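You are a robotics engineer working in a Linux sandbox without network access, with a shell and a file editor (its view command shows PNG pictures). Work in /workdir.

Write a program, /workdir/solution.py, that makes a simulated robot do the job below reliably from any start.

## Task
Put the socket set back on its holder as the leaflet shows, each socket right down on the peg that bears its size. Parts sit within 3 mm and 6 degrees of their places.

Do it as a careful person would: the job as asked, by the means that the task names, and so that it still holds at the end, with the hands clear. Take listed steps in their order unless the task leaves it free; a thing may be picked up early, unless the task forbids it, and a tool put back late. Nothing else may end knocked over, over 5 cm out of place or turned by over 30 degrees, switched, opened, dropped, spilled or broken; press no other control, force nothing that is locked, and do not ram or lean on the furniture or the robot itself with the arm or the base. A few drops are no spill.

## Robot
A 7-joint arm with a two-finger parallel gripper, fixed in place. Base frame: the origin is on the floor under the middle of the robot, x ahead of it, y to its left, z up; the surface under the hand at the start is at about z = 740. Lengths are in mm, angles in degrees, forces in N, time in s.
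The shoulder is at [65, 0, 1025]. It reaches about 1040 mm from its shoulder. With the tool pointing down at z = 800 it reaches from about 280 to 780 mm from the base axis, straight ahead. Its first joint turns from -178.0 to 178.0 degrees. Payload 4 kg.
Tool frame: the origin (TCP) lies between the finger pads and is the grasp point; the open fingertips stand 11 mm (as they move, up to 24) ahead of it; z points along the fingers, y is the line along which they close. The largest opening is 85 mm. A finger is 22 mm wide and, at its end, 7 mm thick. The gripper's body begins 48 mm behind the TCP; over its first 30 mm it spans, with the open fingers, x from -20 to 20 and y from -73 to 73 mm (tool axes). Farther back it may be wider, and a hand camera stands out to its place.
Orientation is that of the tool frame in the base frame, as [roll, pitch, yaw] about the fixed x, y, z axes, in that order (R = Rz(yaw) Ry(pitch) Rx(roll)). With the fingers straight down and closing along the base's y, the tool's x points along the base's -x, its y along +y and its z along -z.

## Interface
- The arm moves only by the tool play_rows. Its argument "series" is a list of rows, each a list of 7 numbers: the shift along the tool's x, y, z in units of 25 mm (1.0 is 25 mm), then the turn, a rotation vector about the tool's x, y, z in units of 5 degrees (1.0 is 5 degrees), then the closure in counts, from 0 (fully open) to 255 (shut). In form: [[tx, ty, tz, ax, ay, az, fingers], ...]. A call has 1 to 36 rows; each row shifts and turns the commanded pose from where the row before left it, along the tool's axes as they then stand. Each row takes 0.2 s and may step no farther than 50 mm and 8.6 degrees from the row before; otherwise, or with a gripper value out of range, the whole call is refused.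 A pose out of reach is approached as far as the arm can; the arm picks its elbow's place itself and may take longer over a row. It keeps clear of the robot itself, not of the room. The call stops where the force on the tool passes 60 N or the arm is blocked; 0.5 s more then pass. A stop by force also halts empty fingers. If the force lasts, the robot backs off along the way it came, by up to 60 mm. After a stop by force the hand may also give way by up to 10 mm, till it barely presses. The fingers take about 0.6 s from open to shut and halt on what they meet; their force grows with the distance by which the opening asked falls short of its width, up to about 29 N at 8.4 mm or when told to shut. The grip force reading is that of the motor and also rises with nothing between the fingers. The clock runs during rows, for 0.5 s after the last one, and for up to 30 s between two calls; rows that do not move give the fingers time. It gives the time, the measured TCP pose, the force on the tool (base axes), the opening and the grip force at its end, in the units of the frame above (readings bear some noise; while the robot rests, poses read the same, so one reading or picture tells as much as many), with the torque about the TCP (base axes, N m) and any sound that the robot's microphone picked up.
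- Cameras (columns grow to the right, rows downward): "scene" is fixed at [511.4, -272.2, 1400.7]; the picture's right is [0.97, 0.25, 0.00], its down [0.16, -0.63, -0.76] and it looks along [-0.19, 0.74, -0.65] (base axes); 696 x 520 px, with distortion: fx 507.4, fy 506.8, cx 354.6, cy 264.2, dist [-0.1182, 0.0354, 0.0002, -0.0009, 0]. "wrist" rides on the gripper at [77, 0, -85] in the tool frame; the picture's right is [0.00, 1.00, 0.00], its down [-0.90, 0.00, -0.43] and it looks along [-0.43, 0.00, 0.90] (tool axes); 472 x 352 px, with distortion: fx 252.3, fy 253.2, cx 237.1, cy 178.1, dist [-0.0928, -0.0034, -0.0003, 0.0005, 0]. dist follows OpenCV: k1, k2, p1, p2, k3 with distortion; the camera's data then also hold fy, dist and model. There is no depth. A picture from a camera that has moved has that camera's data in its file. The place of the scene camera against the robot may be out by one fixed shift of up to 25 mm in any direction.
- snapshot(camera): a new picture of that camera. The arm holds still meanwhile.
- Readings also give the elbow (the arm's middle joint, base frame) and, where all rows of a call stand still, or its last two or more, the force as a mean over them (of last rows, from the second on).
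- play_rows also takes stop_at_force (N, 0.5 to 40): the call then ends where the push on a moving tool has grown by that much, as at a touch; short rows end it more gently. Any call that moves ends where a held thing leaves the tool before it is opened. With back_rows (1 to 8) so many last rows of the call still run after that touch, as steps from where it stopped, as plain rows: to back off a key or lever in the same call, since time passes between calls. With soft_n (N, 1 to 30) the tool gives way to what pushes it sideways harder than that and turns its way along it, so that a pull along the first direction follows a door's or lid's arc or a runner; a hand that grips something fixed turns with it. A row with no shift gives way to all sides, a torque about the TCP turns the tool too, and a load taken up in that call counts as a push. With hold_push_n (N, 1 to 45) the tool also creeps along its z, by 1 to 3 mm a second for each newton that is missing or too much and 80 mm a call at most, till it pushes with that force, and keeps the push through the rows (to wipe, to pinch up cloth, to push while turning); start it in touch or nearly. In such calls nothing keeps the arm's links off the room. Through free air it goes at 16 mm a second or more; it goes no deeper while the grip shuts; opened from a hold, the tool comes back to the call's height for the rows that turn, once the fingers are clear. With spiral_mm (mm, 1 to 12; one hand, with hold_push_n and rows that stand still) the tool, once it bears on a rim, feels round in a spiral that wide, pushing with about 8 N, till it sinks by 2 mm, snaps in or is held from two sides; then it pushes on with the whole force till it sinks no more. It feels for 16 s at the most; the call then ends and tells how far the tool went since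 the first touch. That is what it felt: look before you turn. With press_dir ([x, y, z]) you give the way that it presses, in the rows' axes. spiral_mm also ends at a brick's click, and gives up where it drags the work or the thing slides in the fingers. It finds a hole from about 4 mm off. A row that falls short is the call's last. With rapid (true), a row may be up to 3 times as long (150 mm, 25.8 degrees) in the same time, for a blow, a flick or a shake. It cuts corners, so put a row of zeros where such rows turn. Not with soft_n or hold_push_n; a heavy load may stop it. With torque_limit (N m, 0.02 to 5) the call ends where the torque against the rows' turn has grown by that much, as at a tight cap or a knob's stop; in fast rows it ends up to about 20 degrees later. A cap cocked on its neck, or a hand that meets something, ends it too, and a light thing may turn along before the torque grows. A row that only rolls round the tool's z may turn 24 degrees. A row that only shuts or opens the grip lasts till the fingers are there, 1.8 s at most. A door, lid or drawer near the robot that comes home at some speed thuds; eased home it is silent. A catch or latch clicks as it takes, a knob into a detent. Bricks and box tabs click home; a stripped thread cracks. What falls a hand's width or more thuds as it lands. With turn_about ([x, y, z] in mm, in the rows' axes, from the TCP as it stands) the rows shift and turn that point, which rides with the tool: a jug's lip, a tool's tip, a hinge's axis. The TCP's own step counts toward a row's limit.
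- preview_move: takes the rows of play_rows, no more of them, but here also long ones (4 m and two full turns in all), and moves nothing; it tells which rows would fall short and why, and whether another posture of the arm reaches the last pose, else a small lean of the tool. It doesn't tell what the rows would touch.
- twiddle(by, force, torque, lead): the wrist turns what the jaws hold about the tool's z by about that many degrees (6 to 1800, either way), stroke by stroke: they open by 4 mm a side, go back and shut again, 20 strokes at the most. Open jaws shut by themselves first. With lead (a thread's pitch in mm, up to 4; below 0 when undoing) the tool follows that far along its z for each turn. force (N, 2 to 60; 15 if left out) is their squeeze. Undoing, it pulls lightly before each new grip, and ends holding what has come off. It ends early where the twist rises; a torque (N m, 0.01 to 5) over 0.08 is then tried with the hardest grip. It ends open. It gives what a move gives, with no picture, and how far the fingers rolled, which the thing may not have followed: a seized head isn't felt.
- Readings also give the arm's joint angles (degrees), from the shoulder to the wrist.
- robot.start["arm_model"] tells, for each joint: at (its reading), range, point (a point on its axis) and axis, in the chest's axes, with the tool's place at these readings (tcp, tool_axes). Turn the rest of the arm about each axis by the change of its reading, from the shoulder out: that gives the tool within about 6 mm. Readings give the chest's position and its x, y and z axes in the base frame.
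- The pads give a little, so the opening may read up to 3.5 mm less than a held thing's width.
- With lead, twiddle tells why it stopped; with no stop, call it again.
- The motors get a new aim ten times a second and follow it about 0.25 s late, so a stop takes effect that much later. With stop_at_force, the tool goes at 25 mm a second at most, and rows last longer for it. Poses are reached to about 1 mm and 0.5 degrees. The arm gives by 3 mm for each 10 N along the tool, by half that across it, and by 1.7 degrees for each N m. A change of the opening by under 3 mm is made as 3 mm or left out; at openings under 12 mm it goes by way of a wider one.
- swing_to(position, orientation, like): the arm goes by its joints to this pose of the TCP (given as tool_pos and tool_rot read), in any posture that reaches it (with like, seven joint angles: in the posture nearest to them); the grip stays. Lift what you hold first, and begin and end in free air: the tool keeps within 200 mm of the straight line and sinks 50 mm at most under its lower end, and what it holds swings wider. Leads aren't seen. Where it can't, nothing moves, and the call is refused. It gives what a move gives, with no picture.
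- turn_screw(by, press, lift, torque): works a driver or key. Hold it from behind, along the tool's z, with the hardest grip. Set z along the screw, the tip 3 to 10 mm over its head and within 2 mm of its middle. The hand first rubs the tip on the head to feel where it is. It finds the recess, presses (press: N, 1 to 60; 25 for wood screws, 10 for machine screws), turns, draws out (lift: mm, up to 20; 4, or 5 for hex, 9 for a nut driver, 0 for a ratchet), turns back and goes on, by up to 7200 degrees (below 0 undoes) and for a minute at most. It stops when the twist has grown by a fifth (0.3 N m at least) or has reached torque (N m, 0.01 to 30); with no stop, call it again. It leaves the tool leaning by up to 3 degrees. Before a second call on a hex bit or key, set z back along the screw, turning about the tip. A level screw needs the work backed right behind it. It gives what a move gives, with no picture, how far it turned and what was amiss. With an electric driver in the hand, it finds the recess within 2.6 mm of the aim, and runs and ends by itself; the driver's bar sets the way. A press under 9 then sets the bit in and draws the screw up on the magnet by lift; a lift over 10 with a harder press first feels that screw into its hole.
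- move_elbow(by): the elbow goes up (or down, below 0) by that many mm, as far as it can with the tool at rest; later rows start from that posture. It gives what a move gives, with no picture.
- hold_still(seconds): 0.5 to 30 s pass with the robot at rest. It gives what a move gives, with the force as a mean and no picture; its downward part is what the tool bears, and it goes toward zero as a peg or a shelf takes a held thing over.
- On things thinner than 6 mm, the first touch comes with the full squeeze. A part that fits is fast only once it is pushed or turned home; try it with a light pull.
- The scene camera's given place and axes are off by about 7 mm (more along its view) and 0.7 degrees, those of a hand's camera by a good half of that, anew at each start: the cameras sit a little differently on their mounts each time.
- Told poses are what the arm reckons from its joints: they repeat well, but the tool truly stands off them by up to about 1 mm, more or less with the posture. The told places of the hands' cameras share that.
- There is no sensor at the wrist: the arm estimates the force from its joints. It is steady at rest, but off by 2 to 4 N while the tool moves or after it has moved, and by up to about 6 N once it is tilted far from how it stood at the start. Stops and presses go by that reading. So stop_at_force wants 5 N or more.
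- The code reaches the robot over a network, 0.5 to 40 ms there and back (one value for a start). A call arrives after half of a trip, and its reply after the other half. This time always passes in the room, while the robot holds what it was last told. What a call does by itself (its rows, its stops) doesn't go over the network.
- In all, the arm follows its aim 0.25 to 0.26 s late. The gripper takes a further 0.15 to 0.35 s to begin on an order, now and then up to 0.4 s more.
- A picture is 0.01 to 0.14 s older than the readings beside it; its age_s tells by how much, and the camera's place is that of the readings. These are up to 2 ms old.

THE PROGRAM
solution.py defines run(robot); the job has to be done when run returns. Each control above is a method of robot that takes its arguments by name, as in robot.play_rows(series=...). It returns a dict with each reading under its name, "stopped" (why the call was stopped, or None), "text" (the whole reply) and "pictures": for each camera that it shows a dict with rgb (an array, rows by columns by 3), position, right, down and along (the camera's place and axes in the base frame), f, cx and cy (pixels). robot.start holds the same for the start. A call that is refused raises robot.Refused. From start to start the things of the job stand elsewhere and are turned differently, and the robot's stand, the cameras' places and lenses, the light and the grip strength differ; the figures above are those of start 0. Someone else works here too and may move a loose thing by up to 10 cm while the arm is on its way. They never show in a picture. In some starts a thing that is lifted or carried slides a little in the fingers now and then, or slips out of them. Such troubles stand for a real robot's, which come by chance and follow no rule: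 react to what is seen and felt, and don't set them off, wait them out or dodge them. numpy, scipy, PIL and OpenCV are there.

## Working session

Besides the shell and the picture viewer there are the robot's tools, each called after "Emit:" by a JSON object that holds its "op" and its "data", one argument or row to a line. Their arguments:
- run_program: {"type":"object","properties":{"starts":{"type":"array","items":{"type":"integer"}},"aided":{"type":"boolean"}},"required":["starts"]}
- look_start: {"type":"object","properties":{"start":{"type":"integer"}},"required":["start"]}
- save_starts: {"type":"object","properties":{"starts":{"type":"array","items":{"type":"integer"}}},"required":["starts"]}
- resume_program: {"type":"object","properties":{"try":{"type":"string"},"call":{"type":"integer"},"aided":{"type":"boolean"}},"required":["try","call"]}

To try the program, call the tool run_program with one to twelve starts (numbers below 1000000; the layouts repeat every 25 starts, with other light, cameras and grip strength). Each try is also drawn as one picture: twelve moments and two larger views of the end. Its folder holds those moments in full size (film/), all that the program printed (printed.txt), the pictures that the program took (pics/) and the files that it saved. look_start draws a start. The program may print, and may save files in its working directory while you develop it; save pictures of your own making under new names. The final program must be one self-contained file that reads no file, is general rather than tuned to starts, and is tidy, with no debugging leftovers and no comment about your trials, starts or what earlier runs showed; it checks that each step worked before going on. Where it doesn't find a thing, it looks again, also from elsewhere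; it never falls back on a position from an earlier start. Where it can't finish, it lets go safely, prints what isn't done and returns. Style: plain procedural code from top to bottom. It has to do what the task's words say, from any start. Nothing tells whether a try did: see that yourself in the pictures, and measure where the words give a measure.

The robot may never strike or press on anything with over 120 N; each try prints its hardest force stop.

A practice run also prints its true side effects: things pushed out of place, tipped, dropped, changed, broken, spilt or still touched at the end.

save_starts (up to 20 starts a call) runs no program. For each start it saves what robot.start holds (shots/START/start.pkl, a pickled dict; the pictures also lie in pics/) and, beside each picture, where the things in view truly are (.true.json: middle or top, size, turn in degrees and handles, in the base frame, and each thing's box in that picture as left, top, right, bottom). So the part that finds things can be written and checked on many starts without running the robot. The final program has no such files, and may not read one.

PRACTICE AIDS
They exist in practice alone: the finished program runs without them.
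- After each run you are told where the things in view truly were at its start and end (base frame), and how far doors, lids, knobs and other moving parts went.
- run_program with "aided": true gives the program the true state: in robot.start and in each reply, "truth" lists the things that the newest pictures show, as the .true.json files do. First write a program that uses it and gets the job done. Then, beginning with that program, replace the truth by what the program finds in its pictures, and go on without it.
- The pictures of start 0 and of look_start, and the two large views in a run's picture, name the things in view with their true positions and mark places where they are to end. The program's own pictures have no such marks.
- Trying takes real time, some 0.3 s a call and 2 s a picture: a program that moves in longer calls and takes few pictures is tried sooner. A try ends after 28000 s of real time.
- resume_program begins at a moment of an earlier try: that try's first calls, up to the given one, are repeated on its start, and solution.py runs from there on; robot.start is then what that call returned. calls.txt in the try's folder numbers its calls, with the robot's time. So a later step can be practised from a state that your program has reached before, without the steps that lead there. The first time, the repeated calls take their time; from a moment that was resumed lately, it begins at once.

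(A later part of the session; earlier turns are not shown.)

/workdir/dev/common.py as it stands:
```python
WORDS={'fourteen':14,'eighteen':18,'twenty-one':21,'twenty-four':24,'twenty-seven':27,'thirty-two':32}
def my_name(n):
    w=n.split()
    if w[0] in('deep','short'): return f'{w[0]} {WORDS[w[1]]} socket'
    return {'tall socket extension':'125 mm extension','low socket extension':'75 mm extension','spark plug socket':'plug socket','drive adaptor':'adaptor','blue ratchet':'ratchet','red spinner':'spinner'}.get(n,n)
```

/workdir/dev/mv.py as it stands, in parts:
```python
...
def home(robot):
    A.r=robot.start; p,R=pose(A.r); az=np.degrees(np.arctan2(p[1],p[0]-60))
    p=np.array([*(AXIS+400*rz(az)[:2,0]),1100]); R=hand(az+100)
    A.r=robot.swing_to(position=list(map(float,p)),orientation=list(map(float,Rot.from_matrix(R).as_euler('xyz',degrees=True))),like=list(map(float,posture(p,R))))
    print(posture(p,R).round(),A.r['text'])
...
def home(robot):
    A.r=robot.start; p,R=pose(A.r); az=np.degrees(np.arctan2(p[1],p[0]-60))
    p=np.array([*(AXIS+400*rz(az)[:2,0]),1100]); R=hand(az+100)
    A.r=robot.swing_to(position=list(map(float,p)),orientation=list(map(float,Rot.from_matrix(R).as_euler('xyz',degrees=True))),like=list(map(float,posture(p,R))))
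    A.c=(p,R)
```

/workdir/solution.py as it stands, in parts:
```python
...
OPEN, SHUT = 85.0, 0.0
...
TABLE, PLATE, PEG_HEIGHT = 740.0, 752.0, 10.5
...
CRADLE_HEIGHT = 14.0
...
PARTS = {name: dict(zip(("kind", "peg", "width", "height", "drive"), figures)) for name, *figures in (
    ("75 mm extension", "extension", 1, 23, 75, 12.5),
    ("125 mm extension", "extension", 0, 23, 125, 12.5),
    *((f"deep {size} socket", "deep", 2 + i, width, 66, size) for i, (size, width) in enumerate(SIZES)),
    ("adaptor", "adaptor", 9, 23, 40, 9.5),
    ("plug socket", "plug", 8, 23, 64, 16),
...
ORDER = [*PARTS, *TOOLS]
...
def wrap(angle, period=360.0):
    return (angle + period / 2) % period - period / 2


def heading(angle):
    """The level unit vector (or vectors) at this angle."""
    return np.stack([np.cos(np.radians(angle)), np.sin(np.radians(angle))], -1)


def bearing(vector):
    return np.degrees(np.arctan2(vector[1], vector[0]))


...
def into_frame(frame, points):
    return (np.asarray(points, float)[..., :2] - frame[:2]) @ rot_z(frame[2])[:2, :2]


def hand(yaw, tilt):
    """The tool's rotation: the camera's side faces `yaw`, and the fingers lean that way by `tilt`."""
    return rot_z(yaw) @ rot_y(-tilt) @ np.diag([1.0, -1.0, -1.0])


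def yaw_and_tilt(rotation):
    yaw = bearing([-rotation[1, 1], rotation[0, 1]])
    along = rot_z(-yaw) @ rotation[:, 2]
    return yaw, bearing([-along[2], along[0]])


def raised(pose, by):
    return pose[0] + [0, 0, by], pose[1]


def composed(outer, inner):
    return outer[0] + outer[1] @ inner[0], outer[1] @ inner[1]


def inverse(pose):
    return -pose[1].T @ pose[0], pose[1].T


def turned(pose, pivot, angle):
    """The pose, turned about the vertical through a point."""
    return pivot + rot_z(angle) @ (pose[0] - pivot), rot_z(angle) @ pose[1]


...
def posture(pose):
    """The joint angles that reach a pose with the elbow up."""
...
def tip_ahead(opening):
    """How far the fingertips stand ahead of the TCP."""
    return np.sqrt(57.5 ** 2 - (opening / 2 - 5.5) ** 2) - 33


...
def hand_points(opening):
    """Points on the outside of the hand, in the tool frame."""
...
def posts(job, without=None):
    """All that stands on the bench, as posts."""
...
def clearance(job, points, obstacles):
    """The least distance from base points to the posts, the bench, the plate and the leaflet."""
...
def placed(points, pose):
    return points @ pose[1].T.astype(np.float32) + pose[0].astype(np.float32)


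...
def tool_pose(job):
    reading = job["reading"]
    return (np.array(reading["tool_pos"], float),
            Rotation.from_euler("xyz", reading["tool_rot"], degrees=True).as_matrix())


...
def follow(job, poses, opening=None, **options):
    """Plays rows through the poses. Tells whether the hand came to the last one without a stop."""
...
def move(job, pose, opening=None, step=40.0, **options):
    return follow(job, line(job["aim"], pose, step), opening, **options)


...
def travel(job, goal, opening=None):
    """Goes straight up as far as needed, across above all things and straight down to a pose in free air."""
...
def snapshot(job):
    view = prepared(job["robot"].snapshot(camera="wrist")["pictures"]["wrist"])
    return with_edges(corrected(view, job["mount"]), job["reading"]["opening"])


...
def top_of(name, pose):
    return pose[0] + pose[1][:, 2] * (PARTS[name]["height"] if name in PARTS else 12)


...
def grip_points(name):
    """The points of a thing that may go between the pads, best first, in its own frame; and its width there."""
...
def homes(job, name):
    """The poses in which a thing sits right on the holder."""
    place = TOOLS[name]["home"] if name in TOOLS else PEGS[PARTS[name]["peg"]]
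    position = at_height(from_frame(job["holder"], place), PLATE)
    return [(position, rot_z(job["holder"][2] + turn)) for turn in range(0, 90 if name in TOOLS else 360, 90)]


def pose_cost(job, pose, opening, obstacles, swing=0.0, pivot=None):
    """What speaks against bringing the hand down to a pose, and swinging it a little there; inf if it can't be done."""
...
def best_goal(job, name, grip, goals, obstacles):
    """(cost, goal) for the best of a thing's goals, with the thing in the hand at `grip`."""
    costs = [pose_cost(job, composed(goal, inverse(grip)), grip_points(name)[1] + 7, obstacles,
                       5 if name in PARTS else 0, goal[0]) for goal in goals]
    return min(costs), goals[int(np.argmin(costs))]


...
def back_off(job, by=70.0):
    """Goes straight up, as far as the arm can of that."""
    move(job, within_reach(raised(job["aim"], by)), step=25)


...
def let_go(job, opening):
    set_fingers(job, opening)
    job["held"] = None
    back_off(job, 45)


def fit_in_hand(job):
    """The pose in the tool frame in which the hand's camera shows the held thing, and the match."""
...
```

View /workdir/runs/013_start1/film.png

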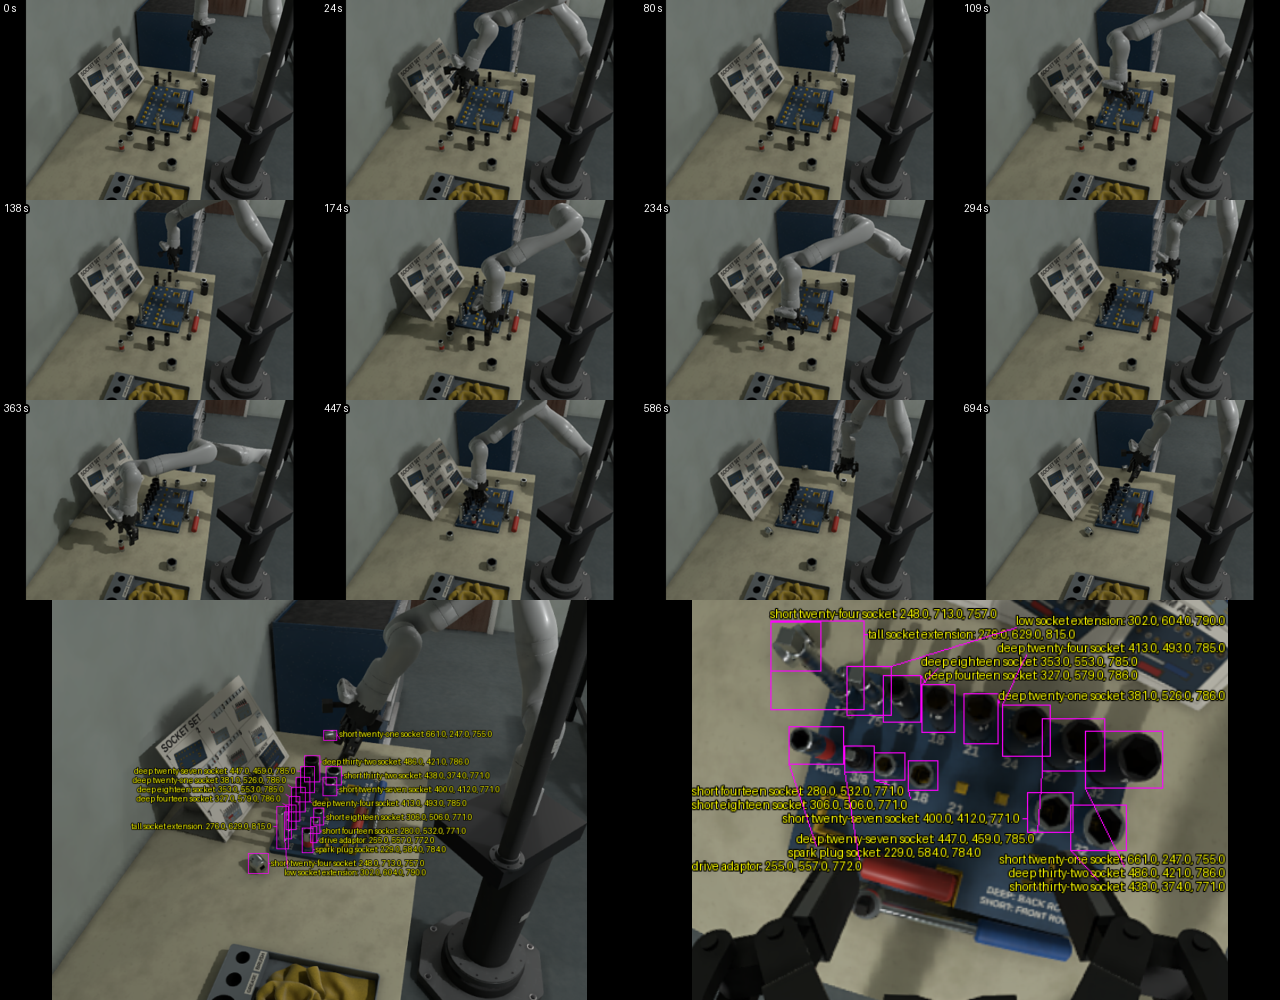

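```bash
cd /workdir && cat > src/70_place.py <<'EOF'


# ---------------------------------------------------------------- setting things down

def press(job, force, pivot, swings, **options):
    """Pushes straight down, a row for each swing about the vertical through a point."""
    start = job["aim"]
    follow(job, [turned(start, pivot, angle) for angle in swings], hold_push_n=force,
           press_dir=(-start[1][2]).tolist(), **options)


def left_to_go(job, goal):
    """How far the held thing is above its goal."""
    return composed(tool_pose(job), job["grip"])[0][2] - goal[0][2]


def push_home(job, name):
    """Presses a part down on its peg with the fingertips. Gives how far it then stands too high."""
    pose, obstacles = job["places"][name], posts(job, name)
    opening = max(0, PARTS[name]["width"] - 16) if PARTS[name]["drive"] > 16 else SHUT
    yaw = yaw_and_tilt(job["aim"][1])[0]
    options = []
    for turn, tilt in itertools.product(range(-90, 91, 15), (0, 5, 10)):
        rotation = hand(yaw + turn, tilt)
        tool = top_of(name, pose) - rotation[:, 2] * tip_ahead(opening) + [0, 0, 11 * heading(tilt)[1]], rotation
        options.append((pose_cost(job, tool, opening, obstacles) + abs(turn) / 30 + tilt, tool))
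    cost, tool = min(options, key=lambda option: option[0])
    if cost == np.inf:
        return np.nan
    move(job, raised(tool, 25), opening)
    move(job, raised(tool, 5), step=10)
    press(job, 25, pose[0], [0] * 10)
    high = tool_pose(job)[0][2] - tool[0][2]
    back_off(job, 40)
    return high


def put_on_holder(job, name):
    """Carries the held thing to its place and pushes it home."""
    cost, goal = best_goal(job, name, job["grip"], homes(job, name), posts(job))
    above = PEG_HEIGHT if name in PARTS else CRADLE_HEIGHT
    if not travel(job, raised(composed(goal, inverse(job["grip"])), above + 12)):
        job["places"][name] = composed(tool_pose(job), job["grip"])
        job["held"] = None
        snapshot(job)
        job["robot"].hold_still(seconds=4)
        return False
    fit_in_hand(job)
    move(job, raised(composed(goal, inverse(job["grip"])), above + 2), step=10)
    press(job, 16, goal[0], (0, 0, 0, 1.5, 3, 1.5, 0, -1.5, -3, -1.5, 0, 0) if name in PARTS else [0] * 6)
    if left_to_go(job, goal) > 5:
        press(job, 18, goal[0], (2, 4, 6, 4, 2, 0, -2, -4, -6, -4, -2, 0))
    fit_in_hand(job)
    job["places"][name] = goal
    let_go(job, grip_points(name)[1] + 7)
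    if name in PARTS:
        push_home(job, name)
    snapshot(job)
    return True
EOF
cat > dev/debug.py <<'EOF'

# ---- development logging (not part of the final program)
import time as _time, pickle as _pickle
_LOG=open('log.txt','w'); _T={}; _J={}; _N=[0,0]; _META=[]; _ALL={}
def log(*a):
    j=_J.get('job'); print(f"[{_N[0]}|{j['reading']['t'] if j else 0:.0f}]",*a,file=_LOG,flush=True)
def _f(x,n=1): return np.round(np.asarray(x,float),n).tolist()
class _Robot:
    def __init__(s,r): s.r=r; s.start=r.start; s.Refused=r.Refused
    def __getattr__(s,k):
        f=getattr(s.r,k)
        def g(**kw):
            r=f(**kw); _N[0]+=1; j=_J.get('job')
            if k=='snapshot':
                _N[1]+=1; _T.clear(); _T.update({my_name(t['name']):t for t in r.get('truth') or []}); _ALL.update(_T)
                if j and kw['camera']=='wrist':
                    _META.append(dict(call=_N[0],truth=dict(_T),cam={a:b for a,b in r['pictures']['wrist'].items() if a!='rgb'},reading={a:b for a,b in j['reading'].items() if a not in('pictures','truth')},held=j['held'],grip=j.get('grip'),places=dict(j['places']),done=set(j['done'])))
            elif r.get('stopped') or 'sound' in r['text'].lower() or 'heard' in r['text'].lower(): log('  CALL',k,len(kw.get('series',[])),r.get('stopped'),_f(r['ft_force']),'at',_f(r['tool_pos'],0),'open',r['opening'],[l for l in r['text'].split('\n') if 'sound' in l.lower() or 'heard' in l.lower()])
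            return r
        return g
def _true(name):
    t=_T.get(name)
    return t and (np.array(t['centre']),t['yaw'],t['tilt'])
def _mid(name,pose): return pose[0]+pose[1][:,2]*(PARTS[name]['height']/2 if name in PARTS else {'ratchet':18,'spinner':13}[name])
def _err(name,pose):
    t=_true(name)
    if not t: return ''
    return f"true-est {_f(t[0]-_mid(name,pose))} yaw {wrap(t[1]-bearing(pose[1][:,0]),90):.0f} tilt {t[2]}"
def _wrap(fn,after):
    if fn not in globals(): return
    orig=globals()[fn]
    def g(job,*a,**k):
        _J['job']=job; t=_time.time(); r=orig(job,*a,**k)
        try: m=after(job,a,k,r)
        except Exception as e: m=f'logerr {e!r}'
        if m is not None: log(fn,m)
        return r
    globals()[fn]=g
def _rel(job,g,g0):
    n=job['held']; p=grip_points(n)[0][0]; return f"d {_f(placed(p,g)-placed(p,g0))} r {_f(Rotation.from_matrix(g[1]@g0[1].T).as_rotvec(degrees=True))}"
def _tr(n): t=_ALL.get(n); return t and (t['centre'],t['yaw'],t['tilt'])
exec(_HOOKS)
_run=run
def run(robot):
    try: _run(_Robot(robot))
    finally:
        j=_J.get('job')
        if j: _pickle.dump(dict(meta=_META,job={k:v for k,v in j.items() if k not in('robot','reading')}),open('meta.pkl','wb'))
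EOF
cat > dev/hooks.txt <<'EOF'
_wrap('survey',lambda j,a,k,r:f"{r} holder {_f(j['holder'],2)} mount {_f(j['mount'],2)} missing {[n for n in ORDER if n not in j['places']]}")
_wrap('search_for',lambda j,a,k,r:f"{a[0]} {r} {_f(j['places'][a[0]][0]) if r else ''} true {_tr(a[0])}")
_wrap('measure_part',lambda j,a,k,r:f"{a[0]} {len(r[0])} views "+('NONE' if r[1] is None else f"at {_f(r[1][0][:2],0)} "+_err(a[0],r[1])))
_wrap('measure_tool',lambda j,a,k,r:f"{a[0]} "+('NONE' if r[1] is None else f"{_f(into_frame(j['holder'],r[1][0]))} {wrap(bearing(r[1][1][:,0])-j['holder'][2]):.1f} "+_err(a[0],r[1])))
_wrap('plan_grasp',lambda j,a,k,r:'NONE' if r is None else f"tilt {yaw_and_tilt(r[0][1])[1]:.0f} q {_f(posture(r[0])[3:],0)} open {r[1]} gap {clearance(j,placed(hand_points(round(r[1])),r[0]),posts(j,a[0])):.1f}")
_wrap('take',lambda j,a,k,r:f"{r} opening {j['reading']['opening']}")
_wrap('fit_in_hand',lambda j,a,k,r:f"{_rel(j,r[0],j['grip'])} score {r[1]:.2f} open {j['reading']['opening']} "+_err(j['held'],composed(tool_pose(j),j['grip'])))
_wrap('left_to_go',lambda j,a,k,r:f"{r:.1f} F {j['reading']['ft_force']} open {j['reading']['opening']} xy {_f((composed(tool_pose(j),j['grip'])[0]-a[0][0])[:2])}")
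_wrap('press',lambda j,a,k,r:f"{a[0]} F {j['reading']['ft_force']} open {j['reading']['opening']}" if not j['held'] else None)
_wrap('push_home',lambda j,a,k,r:f"{a[0]} high {r:.1f} tilt {yaw_and_tilt(j['aim'][1])[1]:.0f}")
_wrap('put_on_holder',lambda j,a,k,r:f"{r} "+(_err(a[0],j['places'][a[0]]) if a[0] in j['places'] else ''))
_wrap('put_back',lambda j,a,k,r:f"{a[0]} {r}\n")
EOF
cat > dev/build.sh <<'EOF'
#!/bin/bash
cd /workdir
if [ "$1" = final ]; then cat src/*.py > solution.py; else (cat src/*.py dev/common.py $1; echo "_HOOKS=r'''"; cat dev/hooks.txt; echo "'''"; cat dev/debug.py) > solution.py; fi
python -c "import ast;ast.parse(open('solution.py').read())" && (python -m pyflakes solution.py 2>/dev/null; wc -l solution.py)
EOF
dev/build.sh; df -h /workdir | tail -1; du -sh runs
```

```text
1337 solution.py
/dev/vda        252G  4.1G   78G   5% /
1.2G	runs
```

Emit:
{"op": "run_program", "data": {
  "starts": [2,6,7,8,11,13],
  "aided": true
}}

```text
start 2: the program ran to its end; ended at 1303 s after 1121 calls; force stops 0; side effects: none; picture: runs/014_start2/film.png
truly, at the start (base frame, mm): deep fourteen socket middle [607.0, 351.0, 773.0], turned 137.0 degrees; short fourteen socket middle [698.0, 443.0, 759.0], turned -125.0 degrees; deep eighteen socket middle [44.0, 550.0, 773.0], turned 157.0 degrees; short eighteen socket middle [456.0, 318.0, 759.0], turned 118.0 degrees; deep twenty-one socket middle [576.0, 409.0, 773.0], turned -180.0 degrees; short twenty-one socket middle [488.0, 263.0, 759.0], turned -16.0 degrees; deep twenty-four socket middle [61.0, 694.0, 773.0], turned -134.0 degrees; short twenty-four socket middle [297.0, 801.0, 759.0], turned 111.0 degrees; deep twenty-seven socket middle [161.0, 642.0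, 773.0], turned -42.0 degrees; short twenty-seven socket middle [412.0, 211.0, 759.0], turned -12.0 degrees; deep thirty-two socket middle [463.0, 146.0, 773.0], turned -86.0 degrees; short thirty-two socket middle [-24.0, 627.0, 759.0], turned -19.0 degrees; tall socket extension middle [113.0, 514.0, 803.0], turned -85.0 degrees; low socket extension middle [224.0, 240.0, 778.0], turned 165.0 degrees; spark plug socket middle [283.0, 678.0, 772.0], turned 59.0 degrees; drive adaptor middle [-22.0, 538.0, 760.0], turned 47.0 degrees
truly, at the end (base frame, mm): deep fourteen socket middle [607.0, 351.0, 773.0], turned 137.0 degrees; short fourteen socket middle [698.0, 443.0, 759.0], turned -125.0 degrees; deep eighteen socket middle [44.0, 550.0, 773.0], turned 157.0 degrees; short eighteen socket middle [456.0, 318.0, 759.0], turned 118.0 degrees; deep twenty-one socket middle [576.0, 409.0, 773.0], turned -180.0 degrees; short twenty-one socket middle [488.0, 263.0, 759.0], turned -16.0 degrees; deep twenty-four socket middle [61.0, 694.0, 773.0], turned -134.0 degrees; short twenty-four socket middle [297.0, 801.0, 759.0], turned 111.0 degrees; deep twenty-seven socket middle [161.0, 642.0, 773.0], turned -42.0 degrees; short twenty-seven socket middle [412.0, 211.0, 759.0], turned -12.0 degrees; deep thirty-two socket middle [463.0, 146.0, 773.0], turned -86.0 degrees; short thirty-two socket middle [-24.0, 627.0, 759.0], turned -19.0 degrees; tall socket extension middle [113.0, 514.0, 803.0], turned -85.0 degrees; low socket extension middle [224.0, 240.0, 778.0], turned 165.0 degrees; spark plug socket middle [283.0, 678.0, 772.0], turned 59.0 degrees; drive adaptor middle [-22.0, 538.0, 760.0], turned 47.0 degrees
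Not done: ['75 mm extension', '125 mm extension', 'deep 14 socket', 'deep 18 socket', 'deep 21 socket', 'deep 24 socket', 'deep 27 socket', 'deep 32 socket', 'adaptor', 'plug socket', 'short 14 socket', 'short 18 socket', 'short 21 socket', 'short 24 socket', 'short 27 socket', 'short 32 socket', 'ratchet', 'spinner']

start 6: the program ran to its end; ended at 901 s after 672 calls; force stops 0; side effects: none; picture: runs/014_start6/film.png
truly, at the start (base frame, mm): deep fourteen socket middle [540.0, 167.0, 773.0], turned 172.0 degrees; short fourteen socket middle [655.0, 360.0, 759.0], turned -45.0 degrees; deep eighteen socket middle [117.0, 502.0, 773.0], turned -142.0 degrees; short eighteen socket middle [555.0, 307.0, 759.0], turned 161.0 degrees; deep twenty-one socket middle [601.0, 388.0, 773.0], turned 96.0 degrees; short twenty-one socket middle [309.0, 241.0, 759.0], turned 69.0 degrees; deep twenty-four socket middle [141.0, 456.0, 773.0], turned -48.0 degrees; short twenty-four socket middle [310.0, 685.0, 759.0], turned -34.0 degrees; deep twenty-seven socket middle [257.0, 652.0, 773.0], turned 34.0 degrees; short twenty-seven socket middle [603.0, 270.0, 759.0], turned -111.0 degrees; deep thirty-two socket middle [419.0, 191.0, 773.0], turned -154.0 degrees; short thirty-two socket middle [-35.0, 619.0, 759.0], turned 50.0 degrees; tall socket extension middle [162.0, 611.0, 803.0], turned -82.0 degrees; low socket extension middle [757.0, 314.0, 778.0], turned 137.0 degrees; spark plug socket middle [198.0, 707.0, 772.0], turned -37.0 degrees; drive adaptor middle [128.0, 770.0, 760.0], turned 162.0 degrees
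truly, at the end (base frame, mm): deep fourteen socket middle [494.0, 99.0, 751.0], turned 146.0 degrees; short fourteen socket middle [351.0, 532.0, 771.0], turned 136.0 degrees; deep eighteen socket middle [169.0, 674.0, 753.0], turned 105.0 degrees; short eighteen socket middle [377.0, 506.0, 771.0], turned -46.0 degrees; deep twenty-one socket middle [453.0, 525.0, 786.0], turned 46.0 degrees; short twenty-one socket middle [405.0, 477.0, 771.0], turned -46.0 degrees; deep twenty-four socket middle [484.0, 493.0, 785.0], turned 135.0 degrees; short twenty-four socket middle [437.0, 446.0, 771.0], turned -45.0 degrees; deep twenty-seven socket middle [518.0, 458.0, 785.0], turned -45.0 degrees; short twenty-seven socket middle [471.0, 412.0, 771.0], turned -135.0 degrees; deep thirty-two socket middle [556.0, 420.0, 785.0], turned 135.0 degrees; short thirty-two socket middle [509.0, 374.0, 771.0], turned 45.0 degrees; tall socket extension middle [346.0, 630.0, 815.0], turned 45.0 degrees; low socket extension middle [373.0, 603.0, 790.0], turned 134.0 degrees; spark plug socket middle [300.0, 586.0, 785.0], turned -44.0 degrees; drive adaptor middle [326.0, 557.0, 772.0], turned -135.0 degrees
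Not done: ['deep 14 socket', 'deep 18 socket']

start 7: the program ran to its end; ended at 883 s after 654 calls; force stops 0; side effects: none; picture: runs/014_start7/film.png
truly, at the start (base frame, mm): deep fourteen socket middle [705.0, 276.0, 773.0], turned -50.0 degrees; short fourteen socket middle [586.0, 336.0, 759.0], turned 54.0 degrees; deep eighteen socket middle [94.0, 627.0, 773.0], turned 102.0 degrees; short eighteen socket middle [535.0, 305.0, 759.0], turned -107.0 degrees; deep twenty-one socket middle [674.0, 340.0, 773.0], turned 147.0 degrees; short twenty-one socket middle [515.0, 242.0, 759.0], turned -176.0 degrees; deep twenty-four socket middle [128.0, 713.0, 773.0], turned 130.0 degrees; short twenty-four socket middle [316.0, 802.0, 759.0], turned 54.0 degrees; deep twenty-seven socket middle [246.0, 612.0, 773.0], turned 174.0 degrees; short twenty-seven socket middle [597.0, 202.0, 759.0], turned 173.0 degrees; deep thirty-two socket middle [489.0, 147.0, 773.0], turned -10.0 degrees; short thirty-two socket middle [7.0, 574.0, 759.0], turned -167.0 degrees; tall socket extension middle [145.0, 502.0, 803.0], turned -107.0 degrees; low socket extension middle [412.0, 235.0, 778.0], turned 0.0 degrees; spark plug socket middle [144.0, 580.0, 772.0], turned 123.0 degrees; drive adaptor middle [61.0, 735.0, 760.0], turned -61.0 degrees
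truly, at the end (base frame, mm): deep fourteen socket middle [398.0, 579.0, 785.0], turned 135.0 degrees; short fourteen socket middle [351.0, 532.0, 771.0], turned -133.0 degrees; deep eighteen socket middle [423.0, 553.0, 785.0], turned 135.0 degrees; short eighteen socket middle [377.0, 506.0, 771.0], turned 135.0 degrees; deep twenty-one socket middle [728.0, 378.0, 755.0], turned 126.0 degrees; short twenty-one socket middle [405.0, 478.0, 771.0], turned -45.0 degrees; deep twenty-four socket middle [490.0, 492.0, 788.0], turned 45.0 degrees; short twenty-four socket middle [437.0, 446.0, 771.0], turned -45.0 degrees; deep twenty-seven socket middle [518.0, 458.0, 785.0], turned -135.0 degrees; short twenty-seven socket middle [471.0, 412.0, 771.0], turned -134.0 degrees; deep thirty-two socket middle [556.0, 420.0, 785.0], turned -45.0 degrees; short thirty-two socket middle [509.0, 374.0, 771.0], turned 135.0 degrees; tall socket extension middle [347.0, 629.0, 815.0], turned -43.0 degrees; low socket extension middle [373.0, 604.0, 790.0], turned 45.0 degrees; spark plug socket middle [300.0, 583.0, 784.0], turned -48.0 degrees; drive adaptor middle [326.0, 557.0, 772.0], turned -45.0 degrees
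Not done: ['deep 21 socket']

start 8: the program ran to its end; ended at 942 s after 689 calls; force stops 0; side effects: none; picture: runs/014_start8/film.png
truly, at the start (base frame, mm): deep fourteen socket middle [589.0, 355.0, 773.0], turned 120.0 degrees; short fourteen socket middle [537.0, 280.0, 759.0], turned -5.0 degrees; deep eighteen socket middle [117.0, 479.0, 773.0], turned 3.0 degrees; short eighteen socket middle [453.0, 276.0, 759.0], turned -99.0 degrees; deep twenty-one socket middle [529.0, 388.0, 773.0], turned -144.0 degrees; short twenty-one socket middle [368.0, 236.0, 759.0], turned 148.0 degrees; deep twenty-four socket middle [125.0, 682.0, 773.0], turned -123.0 degrees; short twenty-four socket middle [239.0, 726.0, 759.0], turned 76.0 degrees; deep twenty-seven socket middle [175.0, 592.0, 773.0], turned -40.0 degrees; short twenty-seven socket middle [483.0, 182.0, 759.0], turned -152.0 degrees; deep thirty-two socket middle [364.0, 151.0, 773.0], turned 47.0 degrees; short thirty-two socket middle [36.0, 587.0, 759.0], turned -105.0 degrees; tall socket extension middle [103.0, 555.0, 803.0], turned -88.0 degrees; low socket extension middle [559.0, 200.0, 778.0], turned 82.0 degrees; spark plug socket middle [60.0, 708.0, 772.0], turned 150.0 degrees; drive adaptor middle [228.0, 650.0, 760.0], turned -50.0 degrees
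truly, at the end (base frame, mm): deep fourteen socket middle [327.0, 579.0, 785.0], turned -133.0 degrees; short fourteen socket middle [280.0, 532.0, 771.0], turned 48.0 degrees; deep eighteen socket middle [353.0, 554.0, 786.0], turned 44.0 degrees; short eighteen socket middle [306.0, 506.0, 771.0], turned 45.0 degrees; deep twenty-one socket middle [601.0, 369.0, 755.0], turned 55.0 degrees; short twenty-one socket middle [406.0, 244.0, 755.0], turned 101.0 degrees; deep twenty-four socket middle [413.0, 493.0, 785.0], turned -135.0 degrees; short twenty-four socket middle [366.0, 446.0, 771.0], turned 45.0 degrees; deep twenty-seven socket middle [447.0, 458.0, 795.0], turned -98.0 degrees; short twenty-seven socket middle [401.0, 412.0, 771.0], turned 136.0 degrees; deep thirty-two socket middle [485.0, 420.0, 785.0], turned -44.0 degrees; short thirty-two socket middle [439.0, 374.0, 771.0], turned 136.0 degrees; tall socket extension middle [276.0, 629.0, 815.0], turned -44.0 degrees; low socket extension middle [302.0, 603.0, 790.0], turned 135.0 degrees; spark plug socket middle [230.0, 586.0, 785.0], turned -135.0 degrees; drive adaptor middle [255.0, 557.0, 772.0], turned -46.0 degrees
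Not done: ['deep 21 socket', 'short 21 socket']

start 11: the program ran to its end; ended at 704 s after 513 calls; force stops 0; side effects: none; picture: runs/014_start11/film.png
truly, at the start (base frame, mm): deep fourteen socket middle [633.0, 186.0, 773.0], turned -68.0 degrees; short fourteen socket middle [731.0, 315.0, 759.0], turned -55.0 degrees; deep eighteen socket middle [54.0, 565.0, 773.0], turned 155.0 degrees; short eighteen socket middle [515.0, 238.0, 759.0], turned -34.0 degrees; deep twenty-one socket middle [586.0, 231.0, 773.0], turned -122.0 degrees; short twenty-one socket middle [412.0, 225.0, 759.0], turned 95.0 degrees; deep twenty-four socket middle [125.0, 757.0, 773.0], turned -135.0 degrees; short twenty-four socket middle [300.0, 749.0, 759.0], turned -64.0 degrees; deep twenty-seven socket middle [213.0, 617.0, 773.0], turned -83.0 degrees; short twenty-seven socket middle [556.0, 122.0, 759.0], turned 168.0 degrees; deep thirty-two socket middle [466.0, 116.0, 773.0], turned -41.0 degrees; short thirty-two socket middle [15.0, 614.0, 759.0], turned 21.0 degrees; tall socket extension middle [276.0, 649.0, 803.0], turned -86.0 degrees; low socket extension middle [491.0, 192.0, 778.0], turned 115.0 degrees; spark plug socket middle [160.0, 661.0, 772.0], turned 85.0 degrees; drive adaptor middle [384.0, 665.0, 760.0], turned 53.0 degrees
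truly, at the end (base frame, mm): deep fourteen socket middle [398.0, 579.0, 785.0], turned 48.0 degrees; short fourteen socket middle [351.0, 533.0, 772.0], turned -45.0 degrees; deep eighteen socket middle [423.0, 553.0, 785.0], turned -138.0 degrees; short eighteen socket middle [377.0, 506.0, 771.0], turned -44.0 degrees; deep twenty-one socket middle [452.0, 524.0, 785.0], turned 137.0 degrees; short twenty-one socket middle [405.0, 478.0, 771.0], turned 135.0 degrees; deep twenty-four socket middle [487.0, 493.0, 787.0], turned 135.0 degrees; short twenty-four socket middle [437.0, 446.0, 771.0], turned -135.0 degrees; deep twenty-seven socket middle [518.0, 458.0, 785.0], turned 135.0 degrees; short twenty-seven socket middle [471.0, 412.0, 771.0], turned -135.0 degrees; deep thirty-two socket middle [556.0, 420.0, 785.0], turned 132.0 degrees; short thirty-two socket middle [509.0, 374.0, 771.0], turned -45.0 degrees; tall socket extension middle [347.0, 630.0, 815.0], turned -45.0 degrees; low socket extension middle [373.0, 603.0, 790.0], turned 135.0 degrees; spark plug socket middle [300.0, 583.0, 784.0], turned -48.0 degrees; drive adaptor middle [384.0, 665.0, 760.0], turned 53.0 degrees
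Not done: ['adaptor']

start 13: the program ran to its end; ended at 737 s after 521 calls; force stops 0; side effects: none; picture: runs/014_start13/film.png
truly, at the start (base frame, mm): deep fourteen socket middle [409.0, -258.0, 773.0], turned -145.0 degrees; short fourteen socket middle [585.0, -256.0, 759.0], turned -81.0 degrees; deep eighteen socket middle [316.0, 308.0, 773.0], turned -119.0 degrees; short eighteen socket middle [405.0, -116.0, 759.0], turned -119.0 degrees; deep twenty-one socket middle [743.0, -137.0, 773.0], turned 180.0 degrees; short twenty-one socket middle [460.0, -97.0, 759.0], turned -158.0 degrees; deep twenty-four socket middle [485.0, 440.0, 773.0], turned -166.0 degrees; short twenty-four socket middle [593.0, 318.0, 759.0], turned 118.0 degrees; deep twenty-seven socket middle [516.0, 327.0, 773.0], turned -127.0 degrees; short twenty-seven socket middle [327.0, -111.0, 759.0], turned 38.0 degrees; deep thirty-two socket middle [376.0, -199.0, 773.0], turned -4.0 degrees; short thirty-two socket middle [360.0, 386.0, 759.0], turned -64.0 degrees; tall socket extension middle [293.0, 209.0, 803.0], turned -129.0 degrees; low socket extension middle [536.0, -224.0, 778.0], turned -93.0 degrees; spark plug socket middle [450.0, 340.0, 772.0], turned 149.0 degrees; drive adaptor middle [421.0, 499.0, 760.0], turned -20.0 degrees
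truly, at the end (base frame, mm): deep fourteen socket middle [591.0, 179.0, 786.0], turned -91.0 degrees; short fourteen socket middle [524.0, 178.0, 771.0], turned 0.0 degrees; deep eighteen socket middle [590.0, 142.0, 785.0], turned -89.0 degrees; short eighteen socket middle [524.0, 142.0, 771.0], turned 0.0 degrees; deep twenty-one socket middle [590.0, 101.0, 785.0], turned -176.0 degrees; short twenty-one socket middle [524.0, 101.0, 771.0], turned 0.0 degrees; deep twenty-four socket middle [590.0, 56.0, 785.0], turned 93.0 degrees; short twenty-four socket middle [524.0, 56.0, 771.0], turned 90.0 degrees; deep twenty-seven socket middle [590.0, 8.0, 785.0], turned 90.0 degrees; short twenty-seven socket middle [524.0, 8.0, 771.0], turned -90.0 degrees; deep thirty-two socket middle [590.0, -46.0, 785.0], turned -90.0 degrees; short thirty-two socket middle [524.0, -46.0, 771.0], turned -90.0 degrees; tall socket extension middle [590.0, 250.0, 815.0], turned -90.0 degrees; low socket extension middle [590.0, 213.0, 790.0], turned -89.0 degrees; spark plug socket middle [525.0, 251.0, 784.0], turned -177.0 degrees; drive adaptor middle [524.0, 213.0, 772.0], turned -91.0 degrees
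Not done: []
```

```bash
cd /workdir; head -20 runs/014_start2/log.txt | cut -c1-200; for s in 6 7 8 11 13; do echo == $s; grep -E "CALL|search_for|NONE|False" runs/014_start$s/log.txt | cut -c1-230; done
```

```text
[45|51] survey True holder [251.91, 633.84, -43.17] mount [-17.6, 2.45, 14.07, -0.02, -0.42, 1.65] missing ['75 mm extension', 'adaptor', 'plug socket', 'short 24 socket']
[81|116] search_for 75 mm extension False  true ([224.0, 240.0, 778.0], 165.0, 0)
[81|116] put_back 75 mm extension False

[85|134] measure_part 125 mm extension 2 views NONE
[95|143] search_for 125 mm extension True [93.2, 511.2, 740.0] true ([113.0, 514.0, 803.0], -85.0, 0)
[99|149] measure_part 125 mm extension 2 views NONE
[109|159] search_for 125 mm extension True [93.2, 511.2, 740.0] true ([113.0, 514.0, 803.0], -85.0, 0)
[113|165] measure_part 125 mm extension 2 views NONE
[123|173] search_for 125 mm extension True [93.2, 511.2, 740.0] true ([113.0, 514.0, 803.0], -85.0, 0)
[127|179] measure_part 125 mm extension 2 views NONE
[137|187] search_for 125 mm extension True [93.2, 511.2, 740.0] true ([113.0, 514.0, 803.0], -85.0, 0)
[137|187] put_back 125 mm extension False

[141|196] measure_part deep 14 socket 2 views NONE
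[151|205] search_for deep 14 socket True [593.9, 364.8, 740.0] true ([607.0, 351.0, 773.0], 137.0, 0)
[155|211] measure_part deep 14 socket 2 views NONE
[165|219] search_for deep 14 socket True [593.4, 365.3, 740.0] true ([607.0, 351.0, 773.0], 137.0, 0)
[169|225] measure_part deep 14 socket 2 views NONE
[179|234] search_for deep 14 socket True [593.4, 365.3, 740.0] true ([607.0, 351.0, 773.0], 137.0, 0)
== 6
[111|162]   CALL play_rows 28 stopped in row 5: the held thing left the tool; the commanded pose is now the measured one [-0.6, -1.0, 1.8] at [540.0, 167.0, 906.0] open 0.0 []
[113|164] put_on_holder False true-est [-44.8, -66.9, -121.5] yaw -27 tilt 91
[117|174] measure_part deep 14 socket 2 views NONE
[163|220] search_for deep 14 socket False  true ([494.0, 99.0, 751.0], 146.0, 90)
[199|261] search_for deep 14 socket False  true ([494.0, 99.0, 751.0], 146.0, 90)
[199|261] put_back deep 14 socket False
[215|286]   CALL play_rows 19 stopped in row 14: the held thing left the tool; the commanded pose is now the measured one [-2.0, 0.5, -1.0] at [346.0, 557.0, 906.0] open 0.0 ['heard: thud']
[217|289] put_on_holder False true-est [-155.4, 96.6, -120.5] yaw -26 tilt 90
[221|300] measure_part deep 18 socket 2 views NONE
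[267|345] search_for deep 18 socket False  true ([169.0, 674.0, 753.0], 105.0, 90)
[303|389] search_for deep 18 socket False  true ([169.0, 674.0, 753.0], 105.0, 90)
[303|389] put_back deep 18 socket False
[600|807]   CALL play_rows 2 stopped in row 2: the held thing left the tool; the commanded pose is now the measured one [1.9, -0.1, -0.5] at [472.0, 411.0, 823.0] open 18.7 []
== 7
[165|240]   CALL play_rows 32 stopped in row 4: the held thing left the tool; the commanded pose is now the measured one [0.6, -1.6, -0.4] at [670.0, 338.0, 906.0] open 0.0 []
[167|242] put_on_holder False true-est [57.1, 40.5, -117.4] yaw -21 tilt 90
[171|254] measure_part deep 21 socket 2 views NONE
[217|295] search_for deep 21 socket False  true ([728.0, 378.0, 755.0], 126.0, 90)
[253|336] search_for deep 21 socket False  true ([728.0, 378.0, 755.0], 126.0, 90)
[253|336] put_back deep 21 socket False
[265|362] take False opening 48.4
[269|366] measure_part deep 24 socket 2 views NONE
[279|374] search_for deep 24 socket True [88.3, 668.0, 740.0] true ([89.0, 668.0, 773.0], 137.0, 0)
[305|408]   CALL play_rows 2 stopped in row 2: the held thing left the tool; the commanded pose is now the measured one [0.8, -2.8, 1.6] at [483.0, 492.0, 865.0] open 16.8 []
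[360|477]   CALL play_rows 2 stopped in row 2: the held thing left the tool; the commanded pose is now the measured one [1.8, -1.0, 1.9] at [556.0, 421.0, 858.0] open 27.7 []
[591|799]   CALL play_rows 10 stopped in row 5: the held thing left the tool; the commanded pose is now the measured one [1.4, -1.2, 0.7] at [280.0, 366.0, 868.0] open 0.0 ['heard: thud']
[593|801] put_on_holder False 
[599|811] measure_tool ratchet NONE
[609|821] search_for ratchet True [285.8, 356.8, 740.0] true None
== 8
[165|230]   CALL play_rows 22 stopped in row 8: the held thing left the tool; the commanded pose is now the measured one [-0.5, 2.5, -0.1] at [501.0, 421.0, 906.0] open 0.0 ['heard: thud']
[167|232] put_on_holder False true-est [77.9, -62.3, -105.6] yaw -13 tilt 68
[171|242] measure_part deep 21 socket 2 views NONE
[217|287] search_for deep 21 socket True [126.0, 682.2, 740.0] true ([601.0, 369.0, 755.0], 55.0, 90)
[223|306] measure_part deep 21 socket 3 views NONE
[229|314] measure_part deep 21 socket 3 views NONE
[235|321] measure_part deep 21 socket 3 views NONE
[235|321] put_back deep 21 socket False
[322|420] search_for deep 21 socket False  true ([601.0, 369.0, 755.0], 55.0, 90)
[490|666]   CALL play_rows 22 stopped in row 4: the held thing left the tool; the commanded pose is now the measured one [0.9, 1.3, -0.2] at [369.0, 235.0, 878.0] open 0.0 []
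[492|668] put_on_holder False true-est [37.6, 8.4, -104.6] yaw 41 tilt 90
[496|676] measure_part short 21 socket 2 views NONE
[542|719] search_for short 21 socket True [238.8, 725.8, 740.0] true ([406.0, 244.0, 755.0], 101.0, 90)
[548|734] measure_part short 21 socket 3 views NONE
[554|744] measure_part short 21 socket 3 views NONE
[560|754] measure_part short 21 socket 3 views NONE
[560|754] put_back short 21 socket False
[586|792]   CALL play_rows 2 stopped in row 1: the held thing left the tool; the commanded pose is now the measured one [1.3, 1.3, 0.4] at [367.0, 448.0, 815.0] open 23.1 []
== 11
[146|206] search_for deep 27 socket True [222.2, 683.6, 740.0] true ([222.0, 684.0, 773.0], -83.0, 0)
[279|393] plan_grasp NONE
[279|393] put_back adaptor False
[360|502]   CALL play_rows 2 stopped in row 2: the held thing left the tool; the commanded pose is now the measured one [1.4, -0.3, -1.2] at [377.0, 504.0, 828.0] open 10.1 []
== 13
[231|338]   CALL play_rows 2 stopped in row 2: the held thing left the tool; the commanded pose is now the measured one [0.7, -1.3, -1.6] at [590.0, 8.0, 857.0] open 22.0 []
[474|672]   CALL play_rows 2 stopped in row 1: the held thing left the tool; the commanded pose is now the measured one [0.5, -1.1, -0.3] at [526.0, -47.0, 817.0] open 27.9 []
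```

```bash
cd /workdir && for s in 6 7 8 11 13; do echo == $s; awk '/measure_part/{n=$3" "$4} /left_to_go/{l=l" "$3} /push_home/{for(i=1;i<=NF;i++) if($i=="high") h=$(i+1)} /put_on_holder True/{sub(/.*true-est/,""); print n, "left",l,"high",h,$0; l="";h=""}' runs/014_start$s/log.txt | grep -v "^ *left" | head -17; done
```

```text
== 6
75 mm left  -0.2 high -0.0  [-0.4, -0.8, 0.5] yaw -1 tilt 0
125 mm left  -0.3 high -0.5  [-1.0, -0.2, 0.5] yaw 0 tilt 0
deep 21 left  1.0 high 1.2  [0.3, 0.6, 1.0] yaw 1 tilt 3
deep 24 left  3.9 high -0.1  [-0.3, 0.3, 0.0] yaw 0 tilt 0
deep 27 left  5.6 high -0.0  [-0.7, -0.2, 0.0] yaw 0 tilt 0
deep 32 left  -0.2 high -0.4  [-0.8, -0.1, 0.0] yaw 0 tilt 0
adaptor 3 left  -0.8 high -0.3  [-0.4, 0.2, 0.0] yaw 0 tilt 0
plug socket left  0.6 high 1.5  [-0.0, 2.8, 1.0] yaw 1 tilt 7
short 14 left  -0.1 high -0.4  [-0.2, 0.0, 0.0] yaw 1 tilt 0
short 18 left  -0.2 high -0.5  [-0.4, 0.2, 0.0] yaw -1 tilt 0
short 21 left  0.1 high -0.2  [-0.7, -0.5, 0.0] yaw -1 tilt 0
short 24 left  4.8 high -0.4  [-0.3, 0.2, 0.0] yaw 0 tilt 0
short 27 left  6.3 high -0.3  [-0.7, 0.7, 0.0] yaw 0 tilt 0
short 32 left  -0.3 high 0.0  [-0.8, 0.8, 0.0] yaw 0 tilt 0
short 32 left  0.2 high  [649|872] put_on_holder True 
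short 32 left  0.2 high  [670|898] put_on_holder True 
== 7
75 mm left  -0.4 high -0.6  [0.5, -0.1, 0.5] yaw -0 tilt 0
125 mm left  0.1 high -0.7  [0.8, -1.5, 0.5] yaw 2 tilt 0
deep 14 left  -0.7 high -0.2  [0.6, -0.2, 0.0] yaw -0 tilt 1
deep 18 left  -0.2 high -0.4  [0.4, -0.1, 0.0] yaw -0 tilt 1
deep 24 left  3.9 high 3.9  [3.4, 1.9, 3.0] yaw -0 tilt 8
deep 27 left  4.8 high -0.4  [-0.1, -0.7, 0.0] yaw -0 tilt 0
deep 32 left  5.5 high -0.4  [-0.2, -0.6, 0.0] yaw -0 tilt 0
adaptor 3 left  -1.1 high -0.6  [0.4, -0.1, 0.0] yaw -0 tilt 0
plug socket left  -0.8 high -0.6  [0.8, -0.5, 0.0] yaw -3 tilt 1
short 14 left  0.1 high -0.4  [0.5, -0.3, 0.0] yaw 2 tilt 0
short 18 left  2.2 high -0.5  [0.3, -0.1, 0.0] yaw -0 tilt 0
short 21 left  0.5 high -0.6  [1.0, -0.8, 0.0] yaw -1 tilt 0
short 24 left  8.2 high -0.5  [0.3, -0.2, 0.0] yaw -0 tilt 0
short 27 left  -0.1 high -0.5  [-0.1, 0.3, 0.0] yaw 1 tilt 0
short 32 left  -0.1 high -0.6  [-0.3, 0.4, 0.0] yaw -0 tilt 0
short 32 left  0.1 high  [631|849] put_on_holder True 
short 32 left  -0.1 high  [652|879] put_on_holder True 
== 8
75 mm left  -1.1 high -0.4  [-0.5, -0.8, 0.5] yaw 0 tilt 0
125 mm left  -1.7 high -0.3  [-0.2, -0.2, 0.5] yaw 1 tilt 0
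deep 14 left  -0.9 high -0.2  [-0.4, 0.1, 0.0] yaw 2 tilt 1
deep 18 left  -0.8 high 0.9  [-0.5, 1.2, 1.0] yaw -1 tilt 4
deep 24 left  0.1 high 0.0  [-0.5, 0.3, 0.0] yaw 0 tilt 1
deep 27 left  8.9 high 9.5  [-0.9, -0.2, 10.0] yaw 37 tilt 1
deep 32 left  1.5 high -0.3  [-1.0, -0.1, 0.0] yaw 1 tilt 0
adaptor 3 left  -0.7 high -0.4  [-0.5, 0.1, 0.0] yaw -1 tilt 0
plug socket left  2.3 high 1.5  [0.8, 2.7, 1.0] yaw 0 tilt 7
short 14 left  -0.7 high -0.5  [-0.4, -0.0, 0.0] yaw 3 tilt 0
short 18 left  1.9 high -0.3  [-0.5, 0.2, 0.0] yaw 0 tilt 1
short 24 left  -0.1 high -0.7  [-0.5, 0.2, 0.0] yaw 0 tilt 0
short 27 left  5.3 high -0.2  [0.1, 0.7, 0.0] yaw 1 tilt 0
short 32 left  5.3 high -0.1  [0.0, 0.8, 0.0] yaw 1 tilt 0
short 32 left  0.1 high  [664|902] put_on_holder True 
short 32 left  0.0 high  [687|938] put_on_holder True 
== 11
75 mm left  -0.9 high 0.1  [-0.1, -0.2, 0.5] yaw 0 tilt 0
125 mm left  -0.5 high -0.3  [0.2, 0.4, 0.5] yaw 0 tilt 0
deep 14 left  -2.2 high -0.0  [0.0, 0.6, 0.0] yaw 3 tilt 1
deep 18 left  -1.8 high -0.3  [-1.1, 0.8, 0.0] yaw -3 tilt 0
deep 21 left  -0.7 high -0.4  [-0.4, 0.1, 0.0] yaw 2 tilt 0
deep 24 left  2.1 high 2.5  [2.9, 0.8, 2.0] yaw 0 tilt 7
deep 27 left  0.3 high -0.0  [-0.5, 0.3, 0.0] yaw 0 tilt 0
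deep 32 left  -1.3 high -0.2  [-0.6, 0.4, 0.0] yaw -3 tilt 0
plug socket left  -1.3 high -0.2  [0.2, 0.3, 0.0] yaw -3 tilt 1
short 14 left  0.2 high 1.2  [0.0, 1.6, 1.0] yaw 0 tilt 4
short 18 left  -1.0 high -0.4  [-0.1, 0.7, 0.0] yaw 1 tilt 0
short 21 left  0.6 high -0.3  [-0.4, 1.1, 0.0] yaw 0 tilt 0
short 24 left  4.0 high -0.1  [-0.1, 0.8, 0.0] yaw 0 tilt 0
short 27 left  3.0 high -0.5  [-0.5, 1.2, 0.0] yaw 0 tilt 0
short 32 left  4.7 high -0.2  [-0.6, 1.3, 0.0] yaw 0 tilt 0
short 32 left  0.4 high  [490|672] put_on_holder True 
short 32 left  -0.2 high  [511|700] put_on_holder True 
== 13
75 mm left  -2.7 high 0.1  [-0.3, -0.4, 0.5] yaw 1 tilt 0
125 mm left  -0.6 high 0.3  [-0.3, -0.7, 0.5] yaw -0 tilt 0
deep 14 left  0.8 high 0.8  [0.7, 0.7, 1.0] yaw -1 tilt 3
deep 18 left  -2.7 high 0.0  [-0.3, 0.7, 0.0] yaw 1 tilt 0
deep 21 left  -1.8 high 0.1  [-0.3, -0.2, 0.0] yaw 4 tilt 0
deep 24 left  -1.3 high -0.2  [-0.4, -0.4, 0.0] yaw 3 tilt 0
deep 27 left  4.4 high -0.0  [-0.4, 0.3, 0.0] yaw -0 tilt 0
deep 32 left  0.9 high -0.2  [-0.4, 0.2, 0.0] yaw -0 tilt 0
adaptor 3 left  -1.7 high -0.2  [0.1, -0.4, 0.0] yaw -1 tilt 0
plug socket left  -0.9 high 0.4  [1.1, 0.3, 0.0] yaw 3 tilt 2
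short 14 left  1.0 high 0.2  [0.1, -0.2, 0.0] yaw -0 tilt 1
short 18 left  0.1 high -0.3  [0.1, 0.8, 0.0] yaw -0 tilt 0
short 21 left  -0.7 high -0.3  [0.1, -0.2, 0.0] yaw -0 tilt 0
short 24 left  1.0 high -0.2  [0.0, -0.4, 0.0] yaw -0 tilt 0
short 27 left  -0.6 high -0.1  [0.0, 0.3, 0.0] yaw -0 tilt 0
short 32 left  0.1 high -0.3  [0.0, 0.2, 0.0] yaw -0 tilt 0
short 32 left  0.0 high  [497|703] put_on_holder True 
```

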